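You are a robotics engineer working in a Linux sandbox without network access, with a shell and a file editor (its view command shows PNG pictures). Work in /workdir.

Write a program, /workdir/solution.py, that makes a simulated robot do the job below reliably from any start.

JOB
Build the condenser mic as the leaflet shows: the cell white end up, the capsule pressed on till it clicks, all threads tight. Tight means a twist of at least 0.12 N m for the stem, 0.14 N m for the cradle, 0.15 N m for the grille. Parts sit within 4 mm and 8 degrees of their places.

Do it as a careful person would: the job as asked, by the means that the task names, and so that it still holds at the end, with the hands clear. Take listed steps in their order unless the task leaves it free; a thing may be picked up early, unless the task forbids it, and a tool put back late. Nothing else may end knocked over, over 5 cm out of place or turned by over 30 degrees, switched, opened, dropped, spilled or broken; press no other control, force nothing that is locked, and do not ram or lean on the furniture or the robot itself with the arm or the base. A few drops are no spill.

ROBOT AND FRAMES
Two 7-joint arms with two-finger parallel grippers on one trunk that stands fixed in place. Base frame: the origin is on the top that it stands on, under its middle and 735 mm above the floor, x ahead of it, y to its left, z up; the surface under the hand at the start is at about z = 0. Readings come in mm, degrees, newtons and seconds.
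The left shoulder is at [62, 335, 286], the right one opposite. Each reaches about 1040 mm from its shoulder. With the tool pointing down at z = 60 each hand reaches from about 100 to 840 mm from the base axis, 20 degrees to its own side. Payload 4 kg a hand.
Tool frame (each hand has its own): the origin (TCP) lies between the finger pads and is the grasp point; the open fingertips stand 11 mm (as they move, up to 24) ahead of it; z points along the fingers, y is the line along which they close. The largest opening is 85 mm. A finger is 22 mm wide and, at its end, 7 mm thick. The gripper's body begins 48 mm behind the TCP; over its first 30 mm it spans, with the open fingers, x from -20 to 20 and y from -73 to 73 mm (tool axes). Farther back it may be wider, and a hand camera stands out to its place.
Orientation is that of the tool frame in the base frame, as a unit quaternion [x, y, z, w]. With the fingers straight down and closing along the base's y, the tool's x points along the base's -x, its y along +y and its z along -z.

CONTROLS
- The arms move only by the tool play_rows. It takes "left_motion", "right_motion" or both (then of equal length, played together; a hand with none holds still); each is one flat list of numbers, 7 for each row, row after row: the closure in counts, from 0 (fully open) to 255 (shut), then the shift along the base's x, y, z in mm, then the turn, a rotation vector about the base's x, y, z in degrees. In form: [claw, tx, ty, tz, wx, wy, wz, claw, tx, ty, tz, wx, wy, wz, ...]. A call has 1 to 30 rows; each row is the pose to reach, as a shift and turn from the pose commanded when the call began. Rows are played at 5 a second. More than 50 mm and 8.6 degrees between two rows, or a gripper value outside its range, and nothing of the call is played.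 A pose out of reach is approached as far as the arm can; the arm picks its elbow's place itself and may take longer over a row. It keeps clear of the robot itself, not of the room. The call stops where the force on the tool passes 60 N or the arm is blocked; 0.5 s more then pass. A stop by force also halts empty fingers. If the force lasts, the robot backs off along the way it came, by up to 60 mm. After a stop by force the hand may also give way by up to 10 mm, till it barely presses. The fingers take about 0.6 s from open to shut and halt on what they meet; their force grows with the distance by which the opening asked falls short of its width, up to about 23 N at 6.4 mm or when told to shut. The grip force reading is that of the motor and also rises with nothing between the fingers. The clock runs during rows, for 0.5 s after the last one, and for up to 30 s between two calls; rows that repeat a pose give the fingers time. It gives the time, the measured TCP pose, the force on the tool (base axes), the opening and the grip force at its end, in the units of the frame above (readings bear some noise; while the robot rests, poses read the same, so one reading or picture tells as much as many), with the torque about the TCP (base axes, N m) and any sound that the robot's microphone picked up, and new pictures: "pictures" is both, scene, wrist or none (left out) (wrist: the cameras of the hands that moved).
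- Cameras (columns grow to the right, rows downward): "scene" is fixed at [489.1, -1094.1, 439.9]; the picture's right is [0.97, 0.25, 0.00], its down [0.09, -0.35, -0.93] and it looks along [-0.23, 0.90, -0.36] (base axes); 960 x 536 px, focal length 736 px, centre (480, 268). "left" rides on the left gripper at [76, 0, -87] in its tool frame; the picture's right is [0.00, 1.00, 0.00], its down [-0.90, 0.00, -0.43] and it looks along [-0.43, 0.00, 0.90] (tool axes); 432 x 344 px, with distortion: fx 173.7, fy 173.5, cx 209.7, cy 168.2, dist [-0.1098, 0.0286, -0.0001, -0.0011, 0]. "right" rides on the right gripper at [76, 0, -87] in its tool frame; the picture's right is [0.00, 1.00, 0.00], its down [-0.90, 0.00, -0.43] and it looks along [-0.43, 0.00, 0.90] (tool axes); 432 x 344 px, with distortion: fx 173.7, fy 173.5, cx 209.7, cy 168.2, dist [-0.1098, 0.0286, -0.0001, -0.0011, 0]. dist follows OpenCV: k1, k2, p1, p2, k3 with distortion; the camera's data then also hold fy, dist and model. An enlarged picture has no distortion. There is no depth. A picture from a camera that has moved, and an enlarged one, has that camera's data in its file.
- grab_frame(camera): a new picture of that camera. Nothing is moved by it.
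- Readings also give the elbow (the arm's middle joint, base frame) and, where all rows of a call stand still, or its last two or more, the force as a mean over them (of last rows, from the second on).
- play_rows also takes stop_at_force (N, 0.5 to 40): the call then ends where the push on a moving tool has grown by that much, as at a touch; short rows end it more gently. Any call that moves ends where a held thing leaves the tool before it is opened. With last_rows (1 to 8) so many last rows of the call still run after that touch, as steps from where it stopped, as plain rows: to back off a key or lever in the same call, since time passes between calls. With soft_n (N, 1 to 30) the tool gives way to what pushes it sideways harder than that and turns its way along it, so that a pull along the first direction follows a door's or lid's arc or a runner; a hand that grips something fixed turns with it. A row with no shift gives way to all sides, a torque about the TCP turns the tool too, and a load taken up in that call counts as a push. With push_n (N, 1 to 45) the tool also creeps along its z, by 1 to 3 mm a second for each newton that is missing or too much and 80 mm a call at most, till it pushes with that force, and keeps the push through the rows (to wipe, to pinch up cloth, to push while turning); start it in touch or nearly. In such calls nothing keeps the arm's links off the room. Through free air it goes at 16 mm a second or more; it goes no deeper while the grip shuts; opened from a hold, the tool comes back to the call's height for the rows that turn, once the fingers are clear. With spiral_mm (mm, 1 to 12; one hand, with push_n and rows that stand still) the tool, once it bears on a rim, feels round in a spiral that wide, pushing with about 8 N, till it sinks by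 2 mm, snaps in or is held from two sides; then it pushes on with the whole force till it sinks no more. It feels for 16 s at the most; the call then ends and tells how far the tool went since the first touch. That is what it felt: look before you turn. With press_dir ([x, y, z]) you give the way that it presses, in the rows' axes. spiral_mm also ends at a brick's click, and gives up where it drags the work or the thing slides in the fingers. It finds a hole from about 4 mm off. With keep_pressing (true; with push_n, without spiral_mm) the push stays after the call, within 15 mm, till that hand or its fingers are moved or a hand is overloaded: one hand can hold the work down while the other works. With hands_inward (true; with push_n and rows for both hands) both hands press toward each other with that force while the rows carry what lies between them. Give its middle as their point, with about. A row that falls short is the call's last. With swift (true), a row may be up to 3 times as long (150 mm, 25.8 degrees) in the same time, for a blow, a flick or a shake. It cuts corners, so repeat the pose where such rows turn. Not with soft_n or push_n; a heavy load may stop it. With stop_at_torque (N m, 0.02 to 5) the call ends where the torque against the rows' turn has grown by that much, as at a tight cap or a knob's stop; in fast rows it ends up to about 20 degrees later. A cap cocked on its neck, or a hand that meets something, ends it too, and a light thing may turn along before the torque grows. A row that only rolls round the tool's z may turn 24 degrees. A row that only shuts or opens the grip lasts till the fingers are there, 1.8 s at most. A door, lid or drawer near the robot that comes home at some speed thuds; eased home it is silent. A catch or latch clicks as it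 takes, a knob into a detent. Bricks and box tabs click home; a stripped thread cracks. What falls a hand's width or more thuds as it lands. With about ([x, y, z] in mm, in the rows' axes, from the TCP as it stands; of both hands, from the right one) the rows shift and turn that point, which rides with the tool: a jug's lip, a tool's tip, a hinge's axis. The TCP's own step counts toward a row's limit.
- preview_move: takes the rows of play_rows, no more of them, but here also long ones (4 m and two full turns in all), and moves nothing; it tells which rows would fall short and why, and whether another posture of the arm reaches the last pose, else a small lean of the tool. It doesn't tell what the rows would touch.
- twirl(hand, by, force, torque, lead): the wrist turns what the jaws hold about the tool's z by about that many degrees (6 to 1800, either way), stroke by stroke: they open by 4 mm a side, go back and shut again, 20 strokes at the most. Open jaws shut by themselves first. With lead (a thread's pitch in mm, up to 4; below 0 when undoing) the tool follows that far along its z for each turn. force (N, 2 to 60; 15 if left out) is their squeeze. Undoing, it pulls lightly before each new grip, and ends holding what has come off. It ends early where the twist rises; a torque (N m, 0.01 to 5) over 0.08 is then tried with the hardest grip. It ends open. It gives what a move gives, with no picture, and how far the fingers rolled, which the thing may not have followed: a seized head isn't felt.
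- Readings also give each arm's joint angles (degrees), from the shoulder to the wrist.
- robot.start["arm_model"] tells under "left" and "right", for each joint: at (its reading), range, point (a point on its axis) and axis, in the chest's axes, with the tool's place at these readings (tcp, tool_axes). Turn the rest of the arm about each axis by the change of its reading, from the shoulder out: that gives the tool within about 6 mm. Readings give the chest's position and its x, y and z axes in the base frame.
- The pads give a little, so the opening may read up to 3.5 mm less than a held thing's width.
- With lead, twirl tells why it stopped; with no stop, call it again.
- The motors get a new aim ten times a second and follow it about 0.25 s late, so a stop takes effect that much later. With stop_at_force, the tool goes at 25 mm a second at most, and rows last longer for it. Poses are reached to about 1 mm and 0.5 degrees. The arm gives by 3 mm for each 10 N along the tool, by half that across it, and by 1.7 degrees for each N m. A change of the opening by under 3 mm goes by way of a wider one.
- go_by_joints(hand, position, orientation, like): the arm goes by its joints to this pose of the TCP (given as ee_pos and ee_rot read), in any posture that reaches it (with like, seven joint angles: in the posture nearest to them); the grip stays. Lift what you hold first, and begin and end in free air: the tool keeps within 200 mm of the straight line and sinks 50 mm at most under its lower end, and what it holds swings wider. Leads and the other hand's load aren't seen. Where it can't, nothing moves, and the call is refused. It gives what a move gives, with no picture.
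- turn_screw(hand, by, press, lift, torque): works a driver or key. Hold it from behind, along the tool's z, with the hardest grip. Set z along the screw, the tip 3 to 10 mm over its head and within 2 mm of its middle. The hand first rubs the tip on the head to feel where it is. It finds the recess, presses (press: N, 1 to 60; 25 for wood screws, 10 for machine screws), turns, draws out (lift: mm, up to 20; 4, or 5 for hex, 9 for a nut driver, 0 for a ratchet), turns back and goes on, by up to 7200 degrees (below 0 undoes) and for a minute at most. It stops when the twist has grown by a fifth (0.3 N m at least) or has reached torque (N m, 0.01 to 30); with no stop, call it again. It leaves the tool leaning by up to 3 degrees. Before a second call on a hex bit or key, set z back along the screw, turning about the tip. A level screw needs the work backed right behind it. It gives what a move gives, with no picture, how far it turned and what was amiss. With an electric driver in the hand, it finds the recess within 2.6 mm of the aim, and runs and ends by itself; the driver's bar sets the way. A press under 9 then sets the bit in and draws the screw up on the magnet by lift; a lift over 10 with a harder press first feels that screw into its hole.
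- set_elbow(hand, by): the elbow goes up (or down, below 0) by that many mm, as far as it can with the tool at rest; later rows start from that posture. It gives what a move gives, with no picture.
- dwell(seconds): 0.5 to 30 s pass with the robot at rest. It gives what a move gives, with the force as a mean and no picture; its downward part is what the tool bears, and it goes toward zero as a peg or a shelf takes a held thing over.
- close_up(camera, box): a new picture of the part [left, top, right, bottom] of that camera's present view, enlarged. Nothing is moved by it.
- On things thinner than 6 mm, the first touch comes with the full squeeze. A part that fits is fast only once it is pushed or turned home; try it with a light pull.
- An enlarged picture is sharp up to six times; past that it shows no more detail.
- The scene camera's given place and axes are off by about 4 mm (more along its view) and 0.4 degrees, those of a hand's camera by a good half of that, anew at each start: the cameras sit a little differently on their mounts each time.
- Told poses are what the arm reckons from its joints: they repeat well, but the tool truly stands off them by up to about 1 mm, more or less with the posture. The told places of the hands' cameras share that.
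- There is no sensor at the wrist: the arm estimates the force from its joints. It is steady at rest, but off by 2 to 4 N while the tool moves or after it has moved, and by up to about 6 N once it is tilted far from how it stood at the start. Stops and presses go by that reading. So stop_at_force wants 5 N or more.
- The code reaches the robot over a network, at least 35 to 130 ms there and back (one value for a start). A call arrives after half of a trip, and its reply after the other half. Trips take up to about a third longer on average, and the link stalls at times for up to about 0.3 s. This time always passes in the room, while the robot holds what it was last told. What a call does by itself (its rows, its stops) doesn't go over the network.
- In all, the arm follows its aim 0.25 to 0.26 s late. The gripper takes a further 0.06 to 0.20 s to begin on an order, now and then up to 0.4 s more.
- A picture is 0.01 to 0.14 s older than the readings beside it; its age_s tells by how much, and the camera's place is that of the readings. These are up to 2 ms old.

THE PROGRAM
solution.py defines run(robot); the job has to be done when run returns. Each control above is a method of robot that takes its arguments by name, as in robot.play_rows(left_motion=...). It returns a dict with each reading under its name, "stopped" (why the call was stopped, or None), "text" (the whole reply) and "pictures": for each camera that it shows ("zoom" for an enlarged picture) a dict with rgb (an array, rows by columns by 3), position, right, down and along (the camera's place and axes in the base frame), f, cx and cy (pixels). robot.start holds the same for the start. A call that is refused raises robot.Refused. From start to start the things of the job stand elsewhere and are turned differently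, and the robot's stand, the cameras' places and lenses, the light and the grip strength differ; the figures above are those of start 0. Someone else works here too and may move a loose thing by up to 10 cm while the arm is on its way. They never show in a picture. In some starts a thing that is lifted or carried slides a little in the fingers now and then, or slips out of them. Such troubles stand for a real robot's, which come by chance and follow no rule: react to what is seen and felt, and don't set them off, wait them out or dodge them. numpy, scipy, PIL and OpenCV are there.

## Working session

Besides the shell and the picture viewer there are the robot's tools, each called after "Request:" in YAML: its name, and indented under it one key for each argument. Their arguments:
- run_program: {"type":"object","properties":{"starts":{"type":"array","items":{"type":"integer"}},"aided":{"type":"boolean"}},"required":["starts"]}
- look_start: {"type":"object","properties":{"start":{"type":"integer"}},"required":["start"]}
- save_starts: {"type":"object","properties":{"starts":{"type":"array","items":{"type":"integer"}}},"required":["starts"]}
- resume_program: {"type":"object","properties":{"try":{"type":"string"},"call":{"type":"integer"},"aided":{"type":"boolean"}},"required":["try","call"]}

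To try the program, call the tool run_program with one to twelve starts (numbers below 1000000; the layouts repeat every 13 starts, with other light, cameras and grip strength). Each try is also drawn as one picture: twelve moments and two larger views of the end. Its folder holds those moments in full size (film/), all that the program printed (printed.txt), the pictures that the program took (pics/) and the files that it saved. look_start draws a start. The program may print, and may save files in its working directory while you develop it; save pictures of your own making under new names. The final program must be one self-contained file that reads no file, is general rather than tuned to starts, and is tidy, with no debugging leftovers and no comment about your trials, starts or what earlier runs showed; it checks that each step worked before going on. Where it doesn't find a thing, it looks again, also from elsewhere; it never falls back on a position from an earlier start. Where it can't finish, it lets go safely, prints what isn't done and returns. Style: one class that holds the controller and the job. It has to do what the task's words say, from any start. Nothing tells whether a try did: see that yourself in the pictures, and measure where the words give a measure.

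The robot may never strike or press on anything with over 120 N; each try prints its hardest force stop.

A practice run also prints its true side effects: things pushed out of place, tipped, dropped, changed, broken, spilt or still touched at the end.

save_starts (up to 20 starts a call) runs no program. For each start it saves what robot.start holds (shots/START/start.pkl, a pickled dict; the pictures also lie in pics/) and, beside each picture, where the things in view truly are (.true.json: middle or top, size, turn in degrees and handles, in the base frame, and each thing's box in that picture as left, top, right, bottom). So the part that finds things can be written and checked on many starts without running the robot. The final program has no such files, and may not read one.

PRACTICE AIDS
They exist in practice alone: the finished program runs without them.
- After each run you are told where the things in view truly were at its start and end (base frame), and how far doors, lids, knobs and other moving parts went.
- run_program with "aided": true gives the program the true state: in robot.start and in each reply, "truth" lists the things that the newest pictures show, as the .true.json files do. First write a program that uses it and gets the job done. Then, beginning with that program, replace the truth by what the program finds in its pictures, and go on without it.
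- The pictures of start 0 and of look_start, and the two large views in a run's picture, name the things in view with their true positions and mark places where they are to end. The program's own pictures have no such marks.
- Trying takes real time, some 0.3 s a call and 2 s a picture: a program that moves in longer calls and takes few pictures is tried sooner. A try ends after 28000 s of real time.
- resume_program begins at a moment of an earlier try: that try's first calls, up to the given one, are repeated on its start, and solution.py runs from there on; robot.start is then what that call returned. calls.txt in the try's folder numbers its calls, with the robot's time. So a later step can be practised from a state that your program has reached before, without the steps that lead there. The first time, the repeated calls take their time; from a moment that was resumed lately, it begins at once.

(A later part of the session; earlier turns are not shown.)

View /workdir/pics/m0.png

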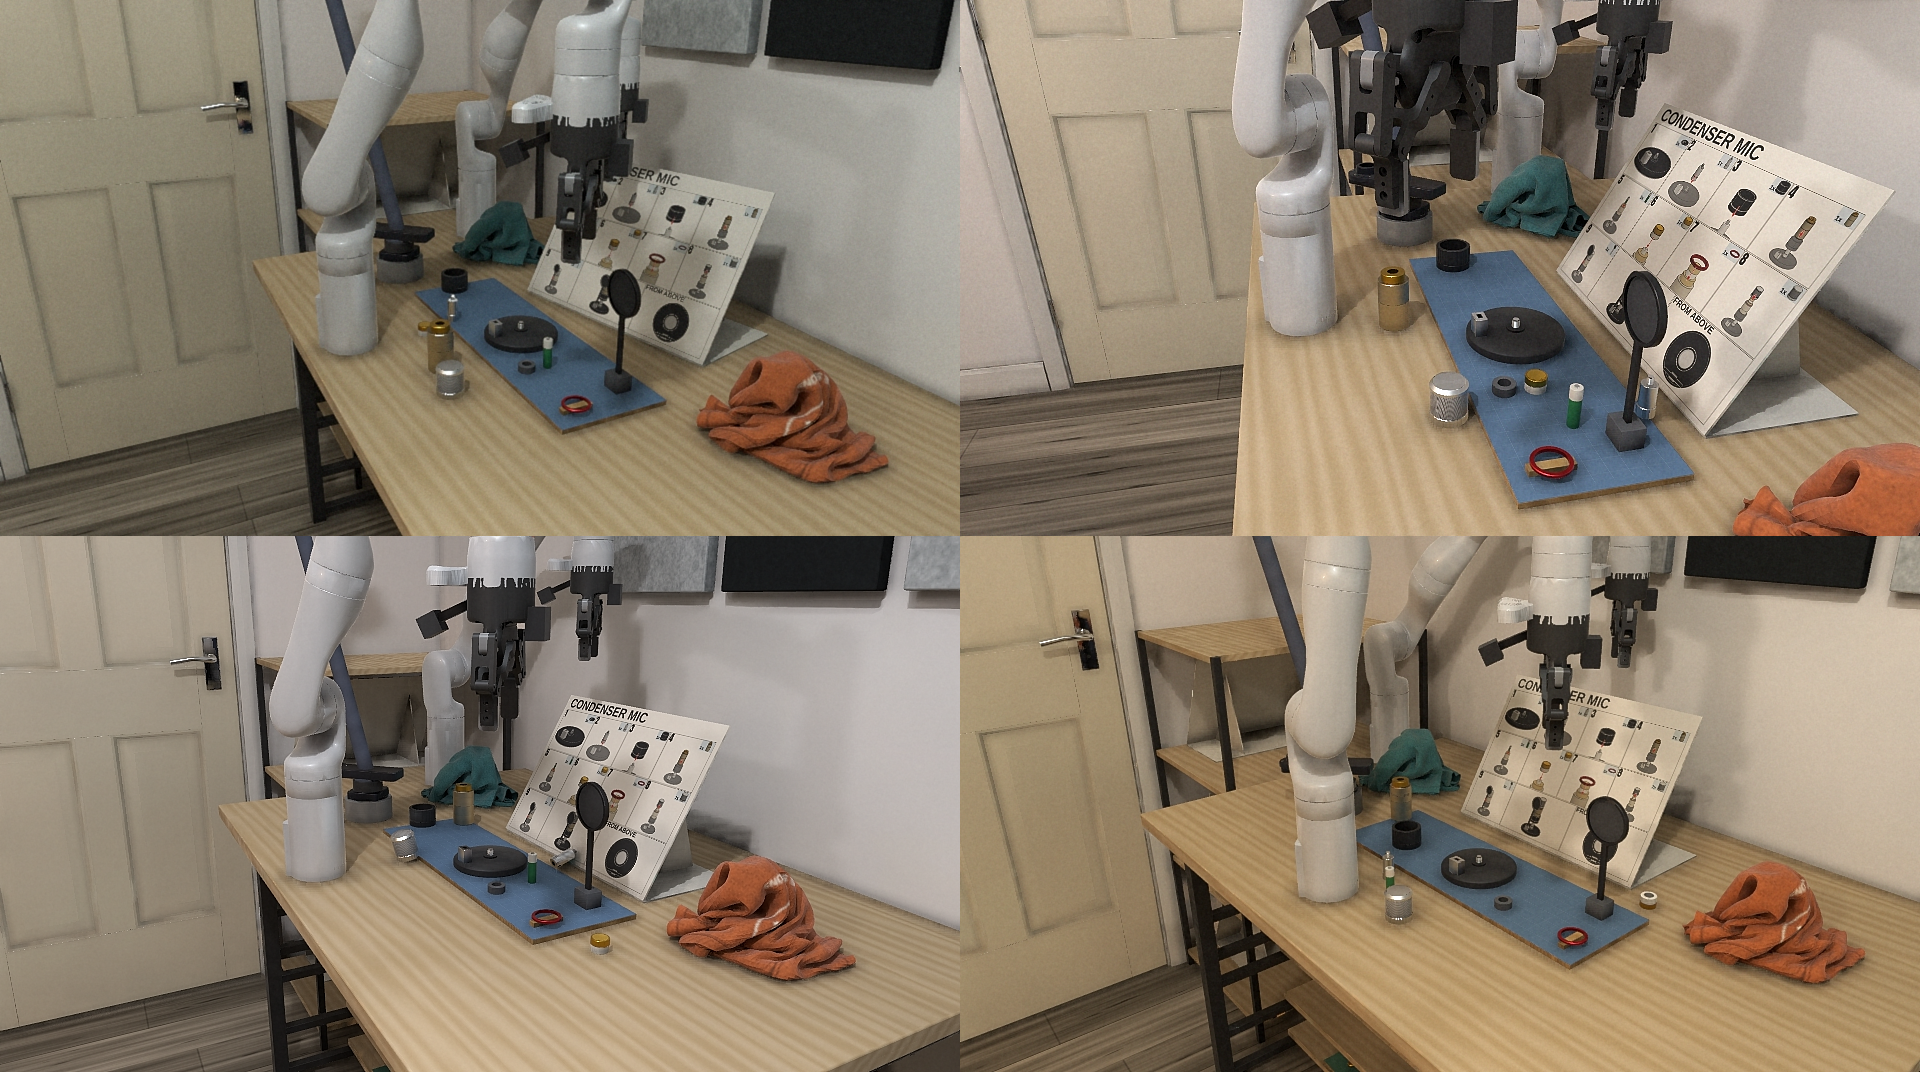

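View /workdir/pics/m1.png

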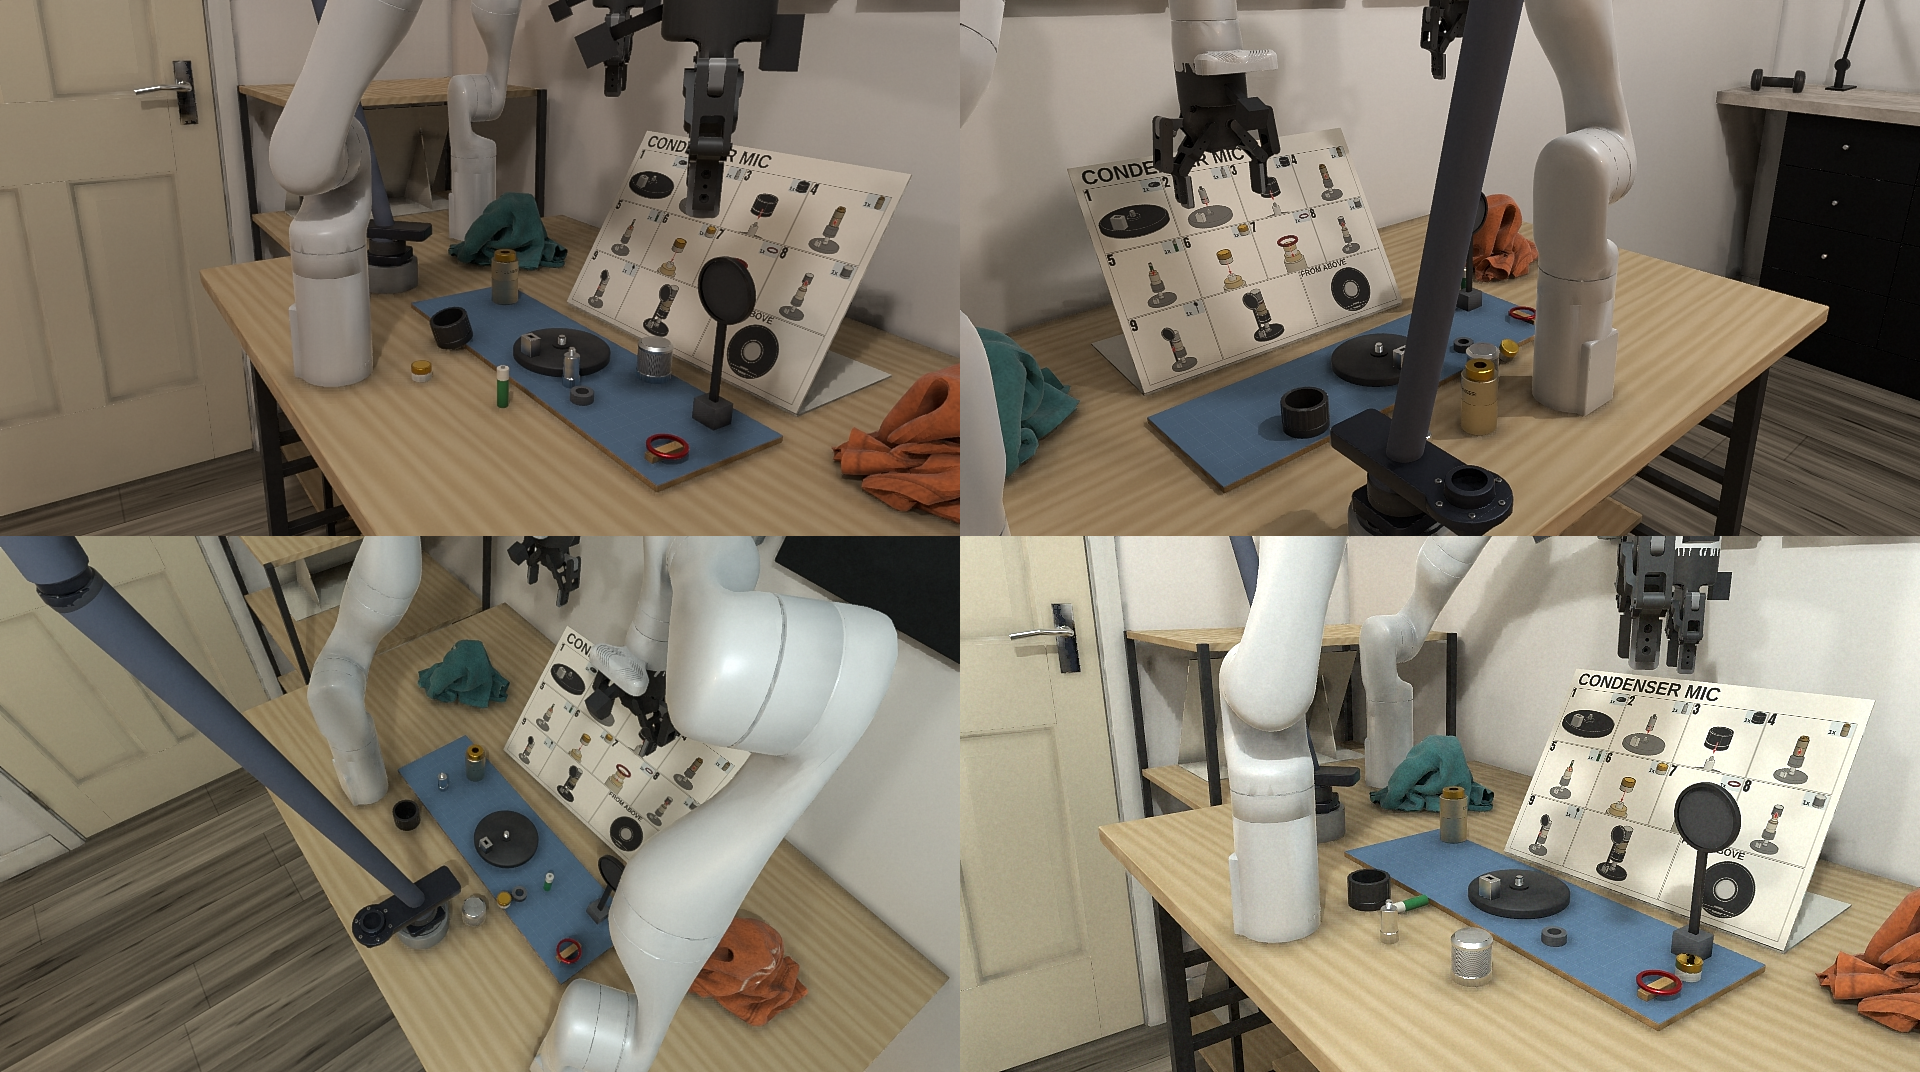

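View /workdir/pics/m2.png

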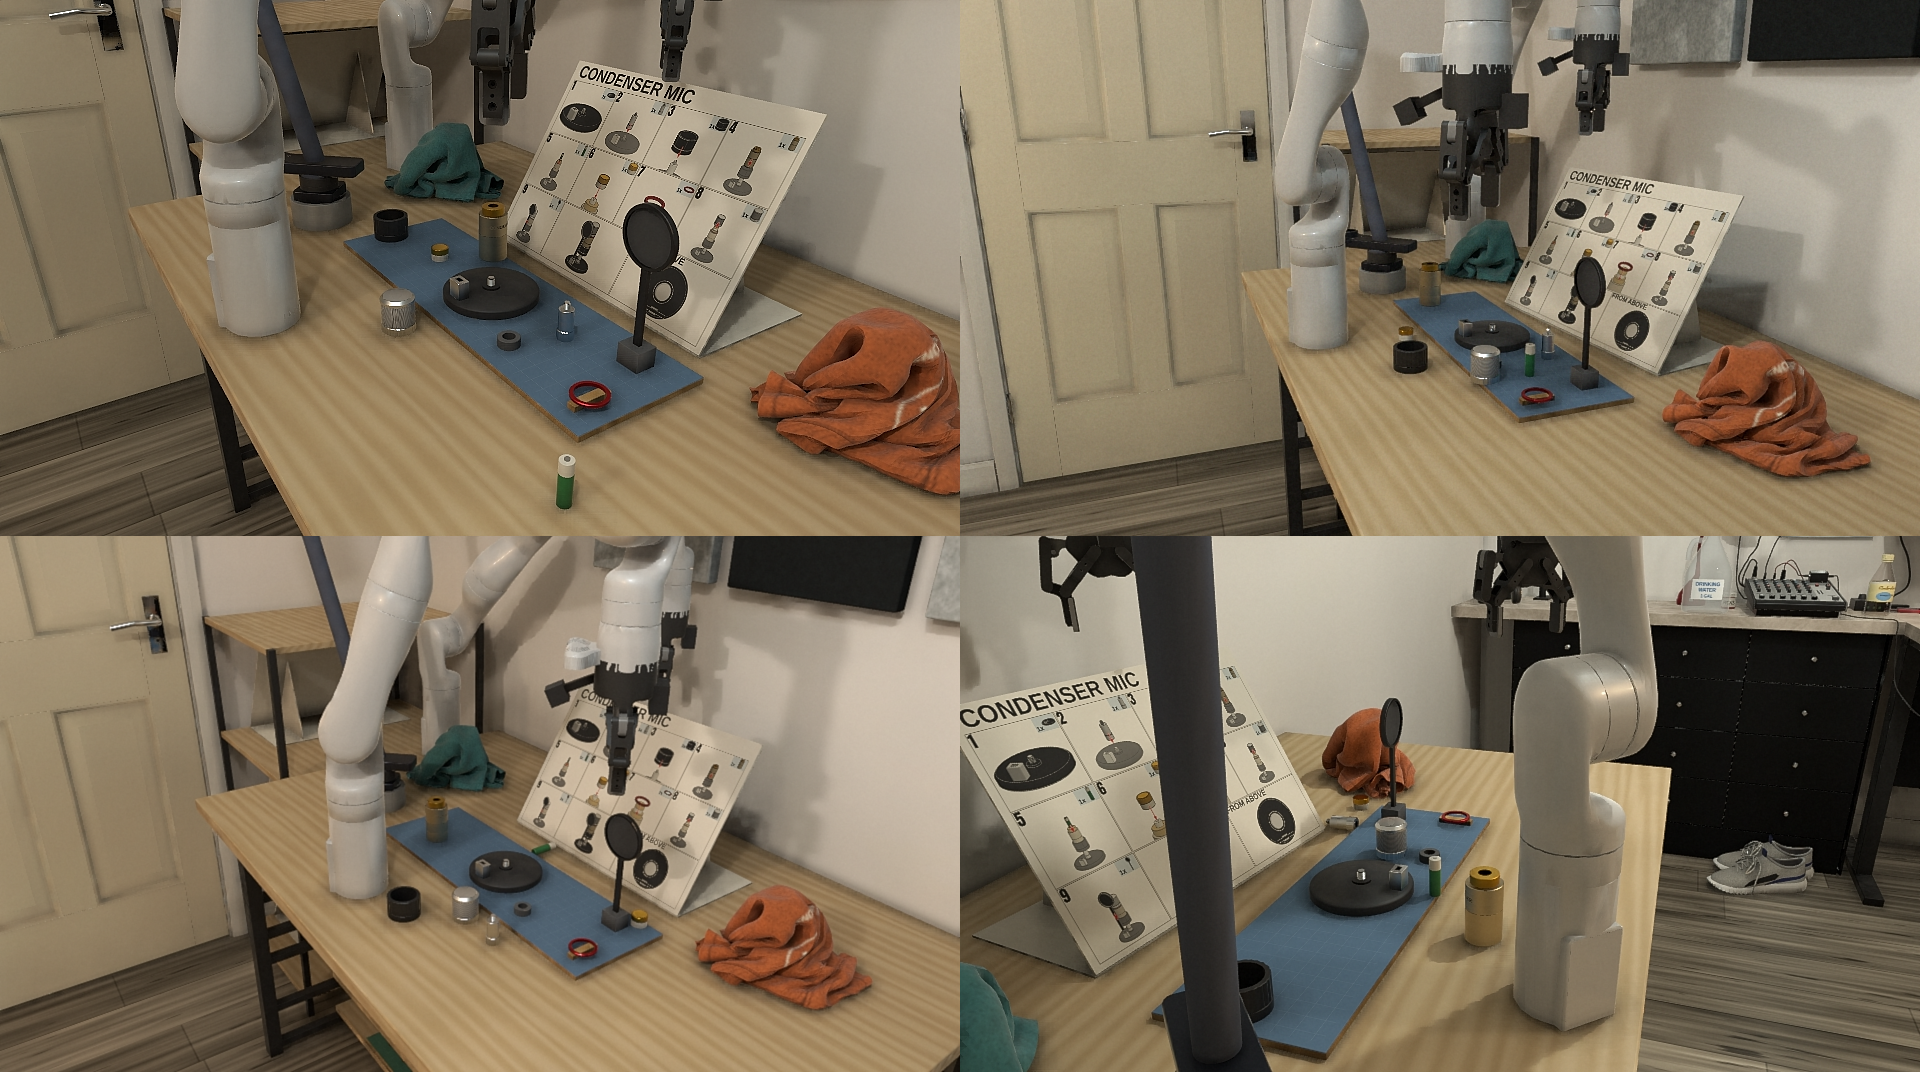

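```bash
cd /workdir; python3 -c "
import json
for s in range(13):
    print('start',s)
    T={}
    for c in ['scene','left','right']:
        for t in json.load(open(f'shots/{s}/pics/000_{c}.true.json'))['things']:
            T.setdefault(t['name'],t)
    for n in sorted(T):
        t=T[n]; print('  ',n.ljust(20),' '.join(str(v) if k in('centre','size','yaw','tilt','foot_top_z') else f'{k}={v}' for k,v in t.items() if k not in ('name','box')).replace('.0',''))
"

```

```text
start 0
   capsule              [607, -434, 10] [26, 26, 19] 37 0 [0, 19]
   cradle               [223, -66, 27] [54, 54, 36] -161 0 [9, 45]
   grille               [610, -322, 22] [43, 43, 49] -50 90 [-4, 47]
   microphone board     [336, -230, 18] [560, 180, 35] -45 0 [0, 35]
   microphone body      [171, -301, 41] [42, 42, 81] -145 0 [0, 81]
   microphone cell      [140, -200, 25] [14, 14, 50] -123 0 [0, 51]
   microphone foot      [336, -230, 29] [128, 128, 39] -45 0 [9, 48]
   microphone leaflet   [467, -55, 133] [420, 193, 265] -45 0 [0, 265]
   pop filter           [523, -354, 104] [72, 8, 190] -45 0 [9, 199]
   stem                 [165, -37, 34] [21, 21, 49] 38 0 [9, 58]
   trim ring            [477, -435, 19] [43, 43, 4] -135 0 [17, 21]
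start 1
   capsule              [166, -253, 10] [26, 26, 19] -159 0 [0, 19]
   cradle               [146, -56, 27] [54, 54, 36] -63 0 [9, 45]
   grille               [284, -432, 25] [43, 43, 49] 61 0 [0, 49]
   microphone board     [336, -230, 18] [560, 180, 35] -45 0 [0, 35]
   microphone body      [242, -366, 41] [42, 42, 81] 107 0 [0, 81]
   microphone cell      [407, -322, 34] [14, 14, 50] -31 0 [9, 60]
   microphone foot      [336, -230, 29] [128, 128, 39] -45 0 [9, 48]
   microphone leaflet   [513, -35, 133] [420, 193, 265] -32 0 [0, 265]
   orange band t-shirt  [754, -408, 36] corners=[[870, -438, 6], [836, -353, 11], [644, -370, 5], [670, -453, 13]] top_z=125 own_corners=[[811, -352, 2], [767, -410, 2], [656, -376, 1], [852, -428, 1]] lies_open=0.19 neck=[687, -457, 5]
   pop filter           [523, -354, 104] [72, 8, 190] -45 0 [9, 199]
   stem                 [198, -198, 34] [21, 21, 49] 145 0 [9, 58]
   trim ring            [477, -435, 19] [43, 43, 4] -135 0 [17, 21]
start 2
   capsule              [407, -319, 19] [26, 26, 19] -43 0 [9, 28]
   cradle               [149, -78, 27] [54, 54, 36] -107 0 [9, 45]
   grille               [343, -406, 25] [43, 43, 49] -135 0 [0, 49]
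   microphone board     [336, -230, 18] [560, 180, 35] -45 0 [0, 35]
   microphone body      [173, -273, 41] [42, 42, 81] -150 0 [0, 81]
   microphone cell      [469, -358, 34] [14, 14, 50] 150 0 [9, 60]
   microphone foot      [336, -230, 29] [128, 128, 39] -45 0 [9, 48]
   microphone leaflet   [510, -78, 133] [420, 193, 265] -45 0 [0, 265]
   pop filter           [523, -353, 104] [72, 8, 190] -45 0 [9, 199]
   stem                 [528, -297, 34] [21, 21, 49] 63 0 [9, 58]
   teal band t-shirt    [165, 196, 36] corners=[[276, 158, 5], [249, 241, 13], [49, 225, 6], [84, 140, 11]] top_z=125 own_corners=[[108, 140, 2], [152, 198, 2], [263, 164, 1], [67, 216, 1]] lies_open=0.19 neck=[232, 245, 5]
   trim ring            [477, -435, 19] [43, 43, 4] -135 0 [17, 21]
start 3
   capsule              [559, -479, 10] [26, 26, 19] 44 0 [0, 19]
   cradle               [139, -41, 27] [54, 54, 36] -100 0 [9, 45]
   grille               [176, -226, 29] [43, 43, 49] 178 14 [-2, 60]
   microphone board     [336, -230, 18] [560, 180, 35] -45 0 [0, 35]
   microphone body      [216, -9, 50] [42, 42, 81] -123 0 [9, 90]
   microphone cell      [423, -288, 34] [14, 14, 50] 15 0 [9, 60]
   microphone foot      [336, -230, 29] [128, 128, 39] -45 0 [9, 48]
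   microphone leaflet   [521, -86, 133] [420, 193, 265] -45 0 [0, 265]
   pop filter           [523, -353, 104] [72, 8, 190] -45 0 [9, 199]
   stem                 [456, -177, 18] [21, 21, 49] -137 71 [0, 36]
   trim ring            [477, -435, 19] [43, 43, 4] -135 0 [17, 21]
start 4
   capsule              [569, -342, 10] [26, 26, 19] 75 180 [0, 19]
   cradle               [165, -168, 27] [54, 54, 36] -129 0 [9, 45]
   grille               [185, -409, 25] [43, 43, 49] -154 0 [0, 49]
   microphone board     [301, -265, 18] [560, 180, 35] -45 0 [0, 35]
   microphone body      [138, -47, 50] [42, 42, 81] 2 0 [9, 90]
   microphone cell      [161, -342, 25] [14, 14, 50] 101 0 [0, 51]
   microphone foot      [301, -265, 29] [128, 128, 39] -45 0 [9, 48]
   microphone leaflet   [469, -78, 133] [420, 193, 265] -45 0 [0, 265]
   orange band t-shirt  [719, -443, 36] corners=[[835, -473, 6], [800, -388, 11], [608, -405, 5], [635, -488, 13]] top_z=125 own_corners=[[776, -387, 2], [732, -446, 2], [620, -411, 1], [817, -463, 1]] lies_open=0.19 neck=[652, -492, 5]
   pop filter           [488, -389, 104] [72, 8, 190] -45 0 [9, 199]
   stem                 [149, -284, 25] [21, 21, 49] 100 0 [0, 49]
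   trim ring            [442, -470, 19] [43, 43, 4] -135 0 [17, 21]
start 5
   capsule              [172, -321, 10] [26, 26, 19] 32 0 [0, 19]
   cradle               [178, -212, 25] [54, 54, 36] -74 17 [-3, 53]
   grille               [456, -258, 34] [43, 43, 49] -137 0 [9, 58]
   microphone board     [336, -230, 18] [560, 180, 35] -45 0 [0, 35]
   microphone body      [216, -49, 50] [42, 42, 81] 26 0 [9, 90]
   microphone cell      [288, -363, 25] [14, 14, 50] -40 0 [0, 51]
   microphone foot      [336, -230, 29] [128, 128, 39] -45 0 [9, 48]
   microphone leaflet   [530, -91, 133] [420, 193, 265] -43 0 [0, 265]
   orange band t-shirt  [754, -408, 36] corners=[[870, -438, 6], [836, -353, 11], [644, -370, 5], [670, -453, 13]] top_z=125 own_corners=[[811, -352, 2], [767, -410, 2], [656, -376, 1], [852, -428, 1]] lies_open=0.19 neck=[687, -457, 5]
   pop filter           [523, -354, 104] [72, 8, 190] -45 0 [9, 199]
   stem                 [360, -308, 34] [21, 21, 49] -19 0 [9, 58]
   teal band t-shirt    [165, 195, 36] corners=[[276, 158, 5], [249, 241, 13], [49, 225, 6], [84, 140, 11]] top_z=125 own_corners=[[108, 140, 2], [152, 198, 2], [263, 164, 1], [67, 216, 1]] lies_open=0.19 neck=[232, 245, 5]
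   trim ring            [477, -435, 19] [43, 43, 4] -135 0 [17, 21]
start 6
   capsule              [173, -344, 14] [26, 26, 19] 36 26 [-3, 30]
   cradle               [219, -44, 27] [54, 54, 36] -46 0 [9, 45]
   grille               [158, -276, 25] [43, 43, 49] -122 0 [0, 49]
   microphone board     [275, -200, 18] [560, 180, 35] -90 0 [0, 35]
   microphone body      [89, -195, 41] [42, 42, 81] 155 0 [0, 81]
   microphone cell      [351, -443, 34] [14, 14, 50] 95 0 [9, 60]
   microphone foot      [275, -200, 29] [128, 128, 39] -90 0 [9, 48]
   microphone leaflet   [515, -157, 133] [420, 193, 265] -92 0 [0, 265]
   orange band t-shirt  [445, -622, 36] corners=[[506, -725, 6], [542, -640, 11], [393, -517, 5], [354, -594, 13]] top_z=125 own_corners=[[524, -622, 2], [452, -633, 2], [398, -529, 1], [500, -705, 1]] lies_open=0.19 neck=[363, -609, 5]
   pop filter           [320, -420, 104] [72, 8, 190] -90 0 [9, 199]
   stem                 [80, -98, 25] [21, 21, 49] -144 0 [0, 49]
   teal band t-shirt    [455, 222, 36] corners=[[507, 117, 5], [546, 194, 13], [394, 325, 6], [358, 240, 11]] top_z=125 own_corners=[[376, 222, 2], [448, 233, 2], [502, 129, 1], [400, 305, 1]] lies_open=0.19 neck=[537, 209, 5]
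   trim ring            [230, -445, 19] [43, 43, 4] -180 0 [17, 21]
start 7
   capsule              [143, -55, 19] [26, 26, 19] -13 0 [9, 28]
   cradle               [90, 208, 18] [54, 54, 36] 49 0 [0, 36]
   grille               [83, -45, 25] [43, 43, 49] -7 0 [0, 49]
   microphone board     [225, 50, 18] [560, 180, 35] -90 0 [0, 35]
   microphone body      [268, 221, 50] [42, 42, 81] -105 0 [9, 90]
   microphone cell      [227, -78, 34] [14, 14, 50] 117 0 [9, 60]
   microphone foot      [225, 50, 29] [128, 128, 39] -90 0 [9, 48]
   microphone leaflet   [475, 45, 133] [420, 193, 265] -86 0 [0, 265]
   orange band t-shirt  [395, -372, 36] corners=[[456, -475, 6], [491, -390, 11], [343, -267, 5], [304, -344, 13]] top_z=125 own_corners=[[474, -373, 2], [402, -383, 2], [348, -280, 1], [450, -455, 1]] lies_open=0.19 neck=[313, -359, 5]
   pop filter           [270, -170, 104] [72, 8, 190] -90 0 [9, 199]
   stem                 [191, 230, 34] [21, 21, 49] 136 0 [9, 58]
   teal band t-shirt    [405, 472, 36] corners=[[457, 367, 5], [496, 444, 13], [344, 575, 6], [309, 490, 11]] top_z=125 own_corners=[[326, 472, 2], [398, 483, 2], [452, 379, 1], [350, 555, 1]] lies_open=0.19 neck=[487, 459, 5]
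   trim ring            [180, -195, 19] [43, 43, 4] 180 0 [17, 21]
start 8
   capsule              [511, -401, 19] [26, 26, 19] 128 0 [9, 28]
   cradle               [149, -251, 18] [54, 54, 36] 130 0 [0, 36]
   grille               [293, -416, 25] [43, 43, 49] -163 0 [0, 49]
   microphone board     [336, -230, 18] [560, 180, 35] -45 0 [0, 35]
   microphone body      [228, -21, 50] [42, 42, 81] 106 0 [9, 90]
   microphone cell      [202, -266, 7] [14, 14, 50] 135 90 [-3, 17]
   microphone foot      [336, -230, 29] [128, 128, 39] -45 0 [9, 48]
   microphone leaflet   [530, -113, 133] [420, 193, 265] -41 0 [0, 265]
   orange band t-shirt  [754, -408, 36] corners=[[870, -438, 6], [836, -353, 11], [644, -370, 5], [670, -453, 13]] top_z=125 own_corners=[[811, -352, 2], [767, -410, 2], [656, -376, 1], [852, -428, 1]] lies_open=0.19 neck=[687, -457, 5]
   pop filter           [523, -354, 104] [72, 8, 190] -45 0 [9, 199]
   stem                 [194, -349, 25] [21, 21, 49] 39 0 [0, 49]
   trim ring            [477, -435, 19] [43, 43, 4] -135 0 [17, 21]
start 9
   capsule              [240, -128, 19] [26, 26, 19] 162 0 [9, 28]
   cradle               [143, -61, 27] [54, 54, 36] 29 0 [9, 45]
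   grille               [236, -317, 25] [43, 43, 49] -139 0 [0, 49]
   microphone board     [336, -230, 18] [560, 180, 35] -45 0 [0, 35]
   microphone body      [315, -105, 50] [42, 42, 81] 55 0 [9, 90]
   microphone cell      [465, -572, 25] [14, 14, 50] 124 0 [0, 51]
   microphone foot      [336, -230, 29] [128, 128, 39] -45 0 [9, 48]
   microphone leaflet   [520, -97, 133] [420, 193, 265] -46 0 [0, 265]
   pop filter           [523, -353, 104] [72, 8, 190] -45 0 [9, 199]
   stem                 [441, -314, 34] [21, 21, 49] 24 0 [9, 58]
   trim ring            [477, -435, 19] [43, 43, 4] -135 0 [17, 21]
start 10
   capsule              [190, -264, 10] [26, 26, 19] -62 0 [0, 19]
   cradle               [255, -377, 18] [54, 54, 36] -17 0 [0, 36]
   grille               [385, -392, 34] [43, 43, 49] -176 0 [9, 58]
   microphone board     [336, -230, 18] [560, 180, 35] -45 0 [0, 35]
   microphone body      [153, -87, 50] [42, 42, 81] 173 0 [9, 90]
   microphone cell      [441, -351, 34] [14, 14, 50] 13 0 [9, 60]
   microphone foot      [336, -230, 29] [128, 128, 39] -45 0 [9, 48]
   microphone leaflet   [504, -53, 133] [420, 193, 265] -37 0 [0, 265]
   orange band t-shirt  [754, -407, 36] corners=[[870, -437, 6], [836, -352, 11], [644, -370, 5], [670, -453, 13]] top_z=125 own_corners=[[811, -352, 2], [767, -410, 2], [656, -376, 1], [852, -428, 1]] lies_open=0.19 neck=[687, -457, 5]
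   pop filter           [523, -353, 104] [72, 8, 190] -45 0 [9, 199]
   stem                 [445, -271, 34] [21, 21, 49] 51 0 [9, 58]
   trim ring            [477, -435, 19] [43, 43, 4] -135 0 [17, 21]
start 11
   capsule              [525, -380, 19] [26, 26, 19] -50 0 [9, 28]
   cradle               [155, -402, 18] [54, 54, 36] -22 0 [0, 36]
   grille               [253, -395, 25] [43, 43, 49] -38 0 [0, 49]
   microphone board     [301, -265, 18] [560, 180, 35] -45 0 [0, 35]
   microphone body      [153, -152, 50] [42, 42, 81] 78 0 [9, 90]
   microphone cell      [358, -154, 7] [14, 14, 50] -45 90 [-3, 17]
   microphone foot      [301, -265, 29] [128, 128, 39] -45 0 [9, 48]
   microphone leaflet   [509, -121, 133] [420, 193, 265] -46 0 [0, 265]
   orange band t-shirt  [719, -443, 36] corners=[[835, -473, 6], [800, -388, 11], [608, -405, 5], [635, -488, 13]] top_z=125 own_corners=[[776, -387, 2], [732, -446, 2], [620, -411, 1], [817, -463, 1]] lies_open=0.19 neck=[652, -492, 5]
   pop filter           [488, -389, 104] [72, 8, 190] -45 0 [9, 199]
   stem                 [306, -455, 25] [21, 21, 49] -79 0 [0, 49]
   trim ring            [442, -470, 19] [43, 43, 4] -135 0 [17, 21]
start 12
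   capsule              [621, -338, 10] [26, 26, 19] 159 0 [0, 19]
   cradle               [168, -48, 27] [54, 54, 36] 14 0 [9, 45]
   grille               [421, -306, 34] [43, 43, 49] 178 0 [9, 58]
   microphone board     [336, -230, 18] [560, 180, 35] -45 0 [0, 35]
   microphone body      [188, -317, 41] [42, 42, 81] 146 0 [0, 81]
   microphone cell      [288, -306, 34] [14, 14, 50] 97 0 [9, 60]
   microphone foot      [336, -230, 29] [128, 128, 39] -45 0 [9, 48]
   microphone leaflet   [501, -32, 133] [420, 193, 265] -52 0 [0, 265]
   pop filter           [523, -353, 104] [72, 8, 190] -45 0 [9, 199]
   stem                 [556, -281, 10] [21, 21, 49] -45 91 [-4, 24]
   trim ring            [477, -435, 19] [43, 43, 4] -135 0 [17, 21]
```

```bash
cd /workdir; cat > solution.py <<'E'
import numpy as np
from PIL import Image
def run(robot):
    r=robot.play_rows(left_motion=[0,0,0,40,0,0,0, 0,0,0,80,0,0,0, 0,0,30,120,0,0,0,0,0,60,160,0,0,0],pictures='none')
    print(r['text'])
    print({k:type(v) for k,v in r.items()})
    boxes=[[110,140,270,260],[190,140,350,260],[260,120,420,240],[130,210,290,330],[210,200,370,320],[290,190,450,310],[150,280,310,400],[230,260,390,380],[310,240,470,360],[310,340,470,460],[480,280,600,440]]
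    for i,b in enumerate(boxes):
        r=robot.close_up(camera='scene',box=b)
        if i==0:
            print(r['text']); print({k:(v if k!='rgb' else v.shape) for k,v in r['pictures']['zoom'].items()}); print(r.keys())
        Image.fromarray(r['pictures']['zoom']['rgb']).save(f'z{i}.png')
    r=robot.close_up(camera='right',box=[100,50,300,200])
    print(r['text']); print({k:(v if k!='rgb' else v.shape) for k,v in r['pictures']['zoom'].items()})
    r=robot.close_up(camera='right',box=[0,0,432,344])
    print(r['text']); print({k:(v if k!='rgb' else v.shape) for k,v in r['pictures']['zoom'].items()})
    r=robot.close_up(camera='right',box=[100,100,150,150])
    print(r['text']); print({k:(v if k!='rgb' else v.shape) for k,v in r['pictures']['zoom'].items()})
E
```

```text
(no output)
```

Request:
run_program:
  starts: [6]

```text
start 6: the program ran to its end; ended at 7 s after 15 calls; force stops 0; side effects: none; picture: runs/002_start6/film.png
truly, at the start (base frame, mm): microphone body middle [89.0, -195.0, 41.0], turned 155.0 degrees; microphone cell middle [351.0, -443.0, 34.0], turned 95.0 degrees; trim ring middle [230.0, -445.0, 19.0], turned -180.0 degrees; pop filter middle [320.0, -420.0, 104.0], turned -90.0 degrees; stem middle [80.0, -98.0, 25.0], turned -144.0 degrees; cradle middle [219.0, -44.0, 27.0], turned -46.0 degrees; capsule middle [173.0, -344.0, 14.0], turned 36.0 degrees; grille middle [158.0, -276.0, 25.0], turned -122.0 degrees; microphone leaflet middle [515.0, -157.0, 133.0], turned -92.0 degrees; microphone foot middle [275.0, -200.0, 29.0], turned -90.0 degrees; microphone board middle [275.0, -200.0, 18.0], turned -90.0 degrees; orange band t-shirt middle [445.0, -622.0, 36.0], its own corners (two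 of the hem, then the upper outer ends) [[524.0, -622.0, 2.0], [452.0, -633.0, 2.0], [398.0, -529.0, 1.0], [500.0, -705.0, 1.0]], the middle of its top edge [363.0, -609.0, 5.0], 19% lying open; teal band t-shirt middle [455.0, 222.0, 36.0], its own corners (two of the hem, then the upper outer ends) [[376.0, 222.0, 2.0], [448.0, 233.0, 2.0], [502.0, 129.0, 1.0], [400.0, 305.0, 1.0]], the middle of its top edge [537.0, 209.0, 5.0], 19% lying open
truly, at the end (base frame, mm): microphone body middle [89.0, -195.0, 41.0], turned 155.0 degrees; microphone cell middle [351.0, -443.0, 34.0], turned 95.0 degrees; trim ring middle [230.0, -445.0, 19.0], turned -180.0 degrees; pop filter middle [320.0, -420.0, 104.0], turned -90.0 degrees; stem middle [80.0, -98.0, 25.0], turned -144.0 degrees; cradle middle [219.0, -44.0, 27.0], turned -46.0 degrees; capsule middle [173.0, -344.0, 14.0], turned 36.0 degrees; grille middle [158.0, -276.0, 25.0], turned -122.0 degrees; orange band t-shirt middle [445.0, -622.0, 36.0], its own corners (two of the hem, then the upper outer ends) [[524.0, -622.0, 2.0], [452.0, -633.0, 2.0], [398.0, -529.0, 1.0], [500.0, -705.0, 1.0]], the middle of its top edge [363.0, -609.0, 5.0], 19% lying open; microphone leaflet middle [515.0, -157.0, 133.0], turned -92.0 degrees; teal band t-shirt middle [455.0, 222.0, 36.0], its own corners (two of the hem, then the upper outer ends) [[376.0, 222.0, 2.0], [448.0, 233.0, 2.0], [502.0, 129.0, 1.0], [400.0, 305.0, 1.0]], the middle of its top edge [537.0, 209.0, 5.0], 19% lying open
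358.4]
right_ee_rot: [0.0, 1.0, 0.0, 0.001]
right_wrist_force: [0.0, 0.7, 0.6]
right_torque: [-0.09, 0.02, 0.11]
right_opening: 85.2
right_grasp_force: 0.2
right_joint angles: [7.4, 12.5, 41.8, 85.6, -8.3, 85.0, -145.6]
right_elbow: [155.1, -325.0, 695.9]
left joints allow a turn about the tool's z of: [40.0, -350.0]
chest position: [0.0, 0.0, 285.7]
chest axes: [[1.0, 0.0, 0.0], [0.0, 1.0, 0.0], [0.0, 0.0, 1.0]]
{'stopped': <class 'NoneType'>, 'text': <class 'str'>, 'time_s': <class 'float'>, 'left_ee_pos': <class 'list'>, 'left_ee_rot': <class 'list'>, 'left_wrist_force': <class 'list'>, 'left_torque': <class 'list'>, 'left_opening': <class 'float'>, 'left_grasp_force': <class 'float'>, 'left_joint angles': <class 'list'>, 'left_elbow': <class 'list'>, 'right_ee_pos': <class 'list'>, 'right_ee_rot': <class 'list'>, 'right_wrist_force': <class 'list'>, 'right_torque': <class 'list'>, 'right_opening': <class 'float'>, 'right_grasp_force': <class 'float'>, 'right_joint angles': <class 'list'>, 'right_elbow': <class 'list'>, "left joints allow a turn about the tool's z of": <class 'list'>, 'chest position': <class 'list'>, 'chest axes': <class 'list'>, 'pictures': <class 'dict'>}
4.47 times; it has an f, cx and cy of its own
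{'position': array([-415.2,  358.7,  485.1]), 'right': array([-0.6961, -0.7179,  0.    ]), 'down': array([-0.2603,  0.2524, -0.932 ]), 'along': array([ 0.6691, -0.6488, -0.3625]), 'f': 3288.9, 'cx': 1775.3, 'cy': 571.7, 'age_s': 0.102, 'rgb': (536, 960, 3)}
dict_keys(['stopped', 'text', '4.47 times; it has an f, cx and cy of its own', 'pictures'])
1.99 times; it has an f, cx and cy of its own
{'position': array([ 341.4, -497.6,  445.7]), 'right': array([-9.0e-04,  1.0e+00, -1.8e-03]), 'down': array([0.9019, 0.0016, 0.432 ]), 'along': array([ 0.432 , -0.0013, -0.9019]), 'f': 346.0, 'cx': 237.3, 'cy': 266.4, 'age_s': 0.116, 'rgb': (343, 432, 3)}
0.89 times; it has an f, cx and cy of its own
{'position': array([ 341.4, -497.6,  445.7]), 'right': array([-9.0e-04,  1.0e+00, -1.8e-03]), 'down': array([0.9019, 0.0016, 0.432 ]), 'along': array([ 0.432 , -0.0013, -0.9019]), 'f': 155.4, 'cx': 208.5, 'cy': 167.1, 'age_s': 0.103, 'rgb': (343, 432, 3)}
6.37 times; it has an f, cx and cy of its own
{'position': array([ 341.4, -497.6,  445.7]), 'right': array([-9.0e-04,  1.0e+00, -1.7e-03]), 'down': array([0.9019, 0.0015, 0.432 ]), 'along': array([ 0.432 , -0.0013, -0.9019]), 'f': 1106.7, 'cx': 778.1, 'cy': 460.6, 'age_s': 0.114, 'rgb': (343, 432, 3)}
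```

```bash
cd /workdir; ls runs/002_start6 runs/002_start6/*/; cat runs/002_start6/calls.txt | head -5; python3 -c "
from PIL import Image
import numpy as np,glob
d='runs/002_start6/'
import os
p=[x for x in glob.glob(d+'**/z0.png',recursive=True)][0][:-6]
I=[np.array(Image.open(p+f'z{i}.png').convert('RGB'))[:,120:840] for i in range(11)]
Image.fromarray(np.vstack([np.hstack(I[0:3]),np.hstack(I[3:6])])).save('pics/a.png')
Image.fromarray(np.vstack([np.hstack(I[6:9]),np.hstack([I[9],I[10],I[10]*0])])).save('pics/b.png')
"
```

```text
runs/002_start6:
calls.txt
film
film.png
pics
printed.txt
solution.py
z0.png
z1.png
z10.png
z2.png
z3.png
z4.png
z5.png
z6.png
z7.png
z8.png
z9.png

runs/002_start6/film/:
00_0s.png
01_0s.png
02_0s.png
03_5s.png
04_5s.png
05_5s.png
06_5s.png
07_5s.png
08_5s.png
09_7s.png
10_7s.png
11_7s.png

runs/002_start6/pics/:
000_left.json
000_left.png
000_right.json
000_right.png
000_scene.json
000_scene.png
002_zoom.json
002_zoom.png
003_zoom.json
003_zoom.png
004_zoom.json
004_zoom.png
005_zoom.json
005_zoom.png
006_zoom.json
006_zoom.png
007_zoom.json
007_zoom.png
008_zoom.json
008_zoom.png
009_zoom.json
009_zoom.png
010_zoom.json
010_zoom.png
011_zoom.json
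011_zoom.png
013_zoom.json
013_zoom.png
014_zoom.json
014_zoom.png
015_zoom.json
015_zoom.png
016_zoom.json
016_zoom.png
1 1.4 s play_rows
2 1.5 s close_up
3 1.9 s close_up
4 2.2 s close_up
5 2.7 s close_up
```

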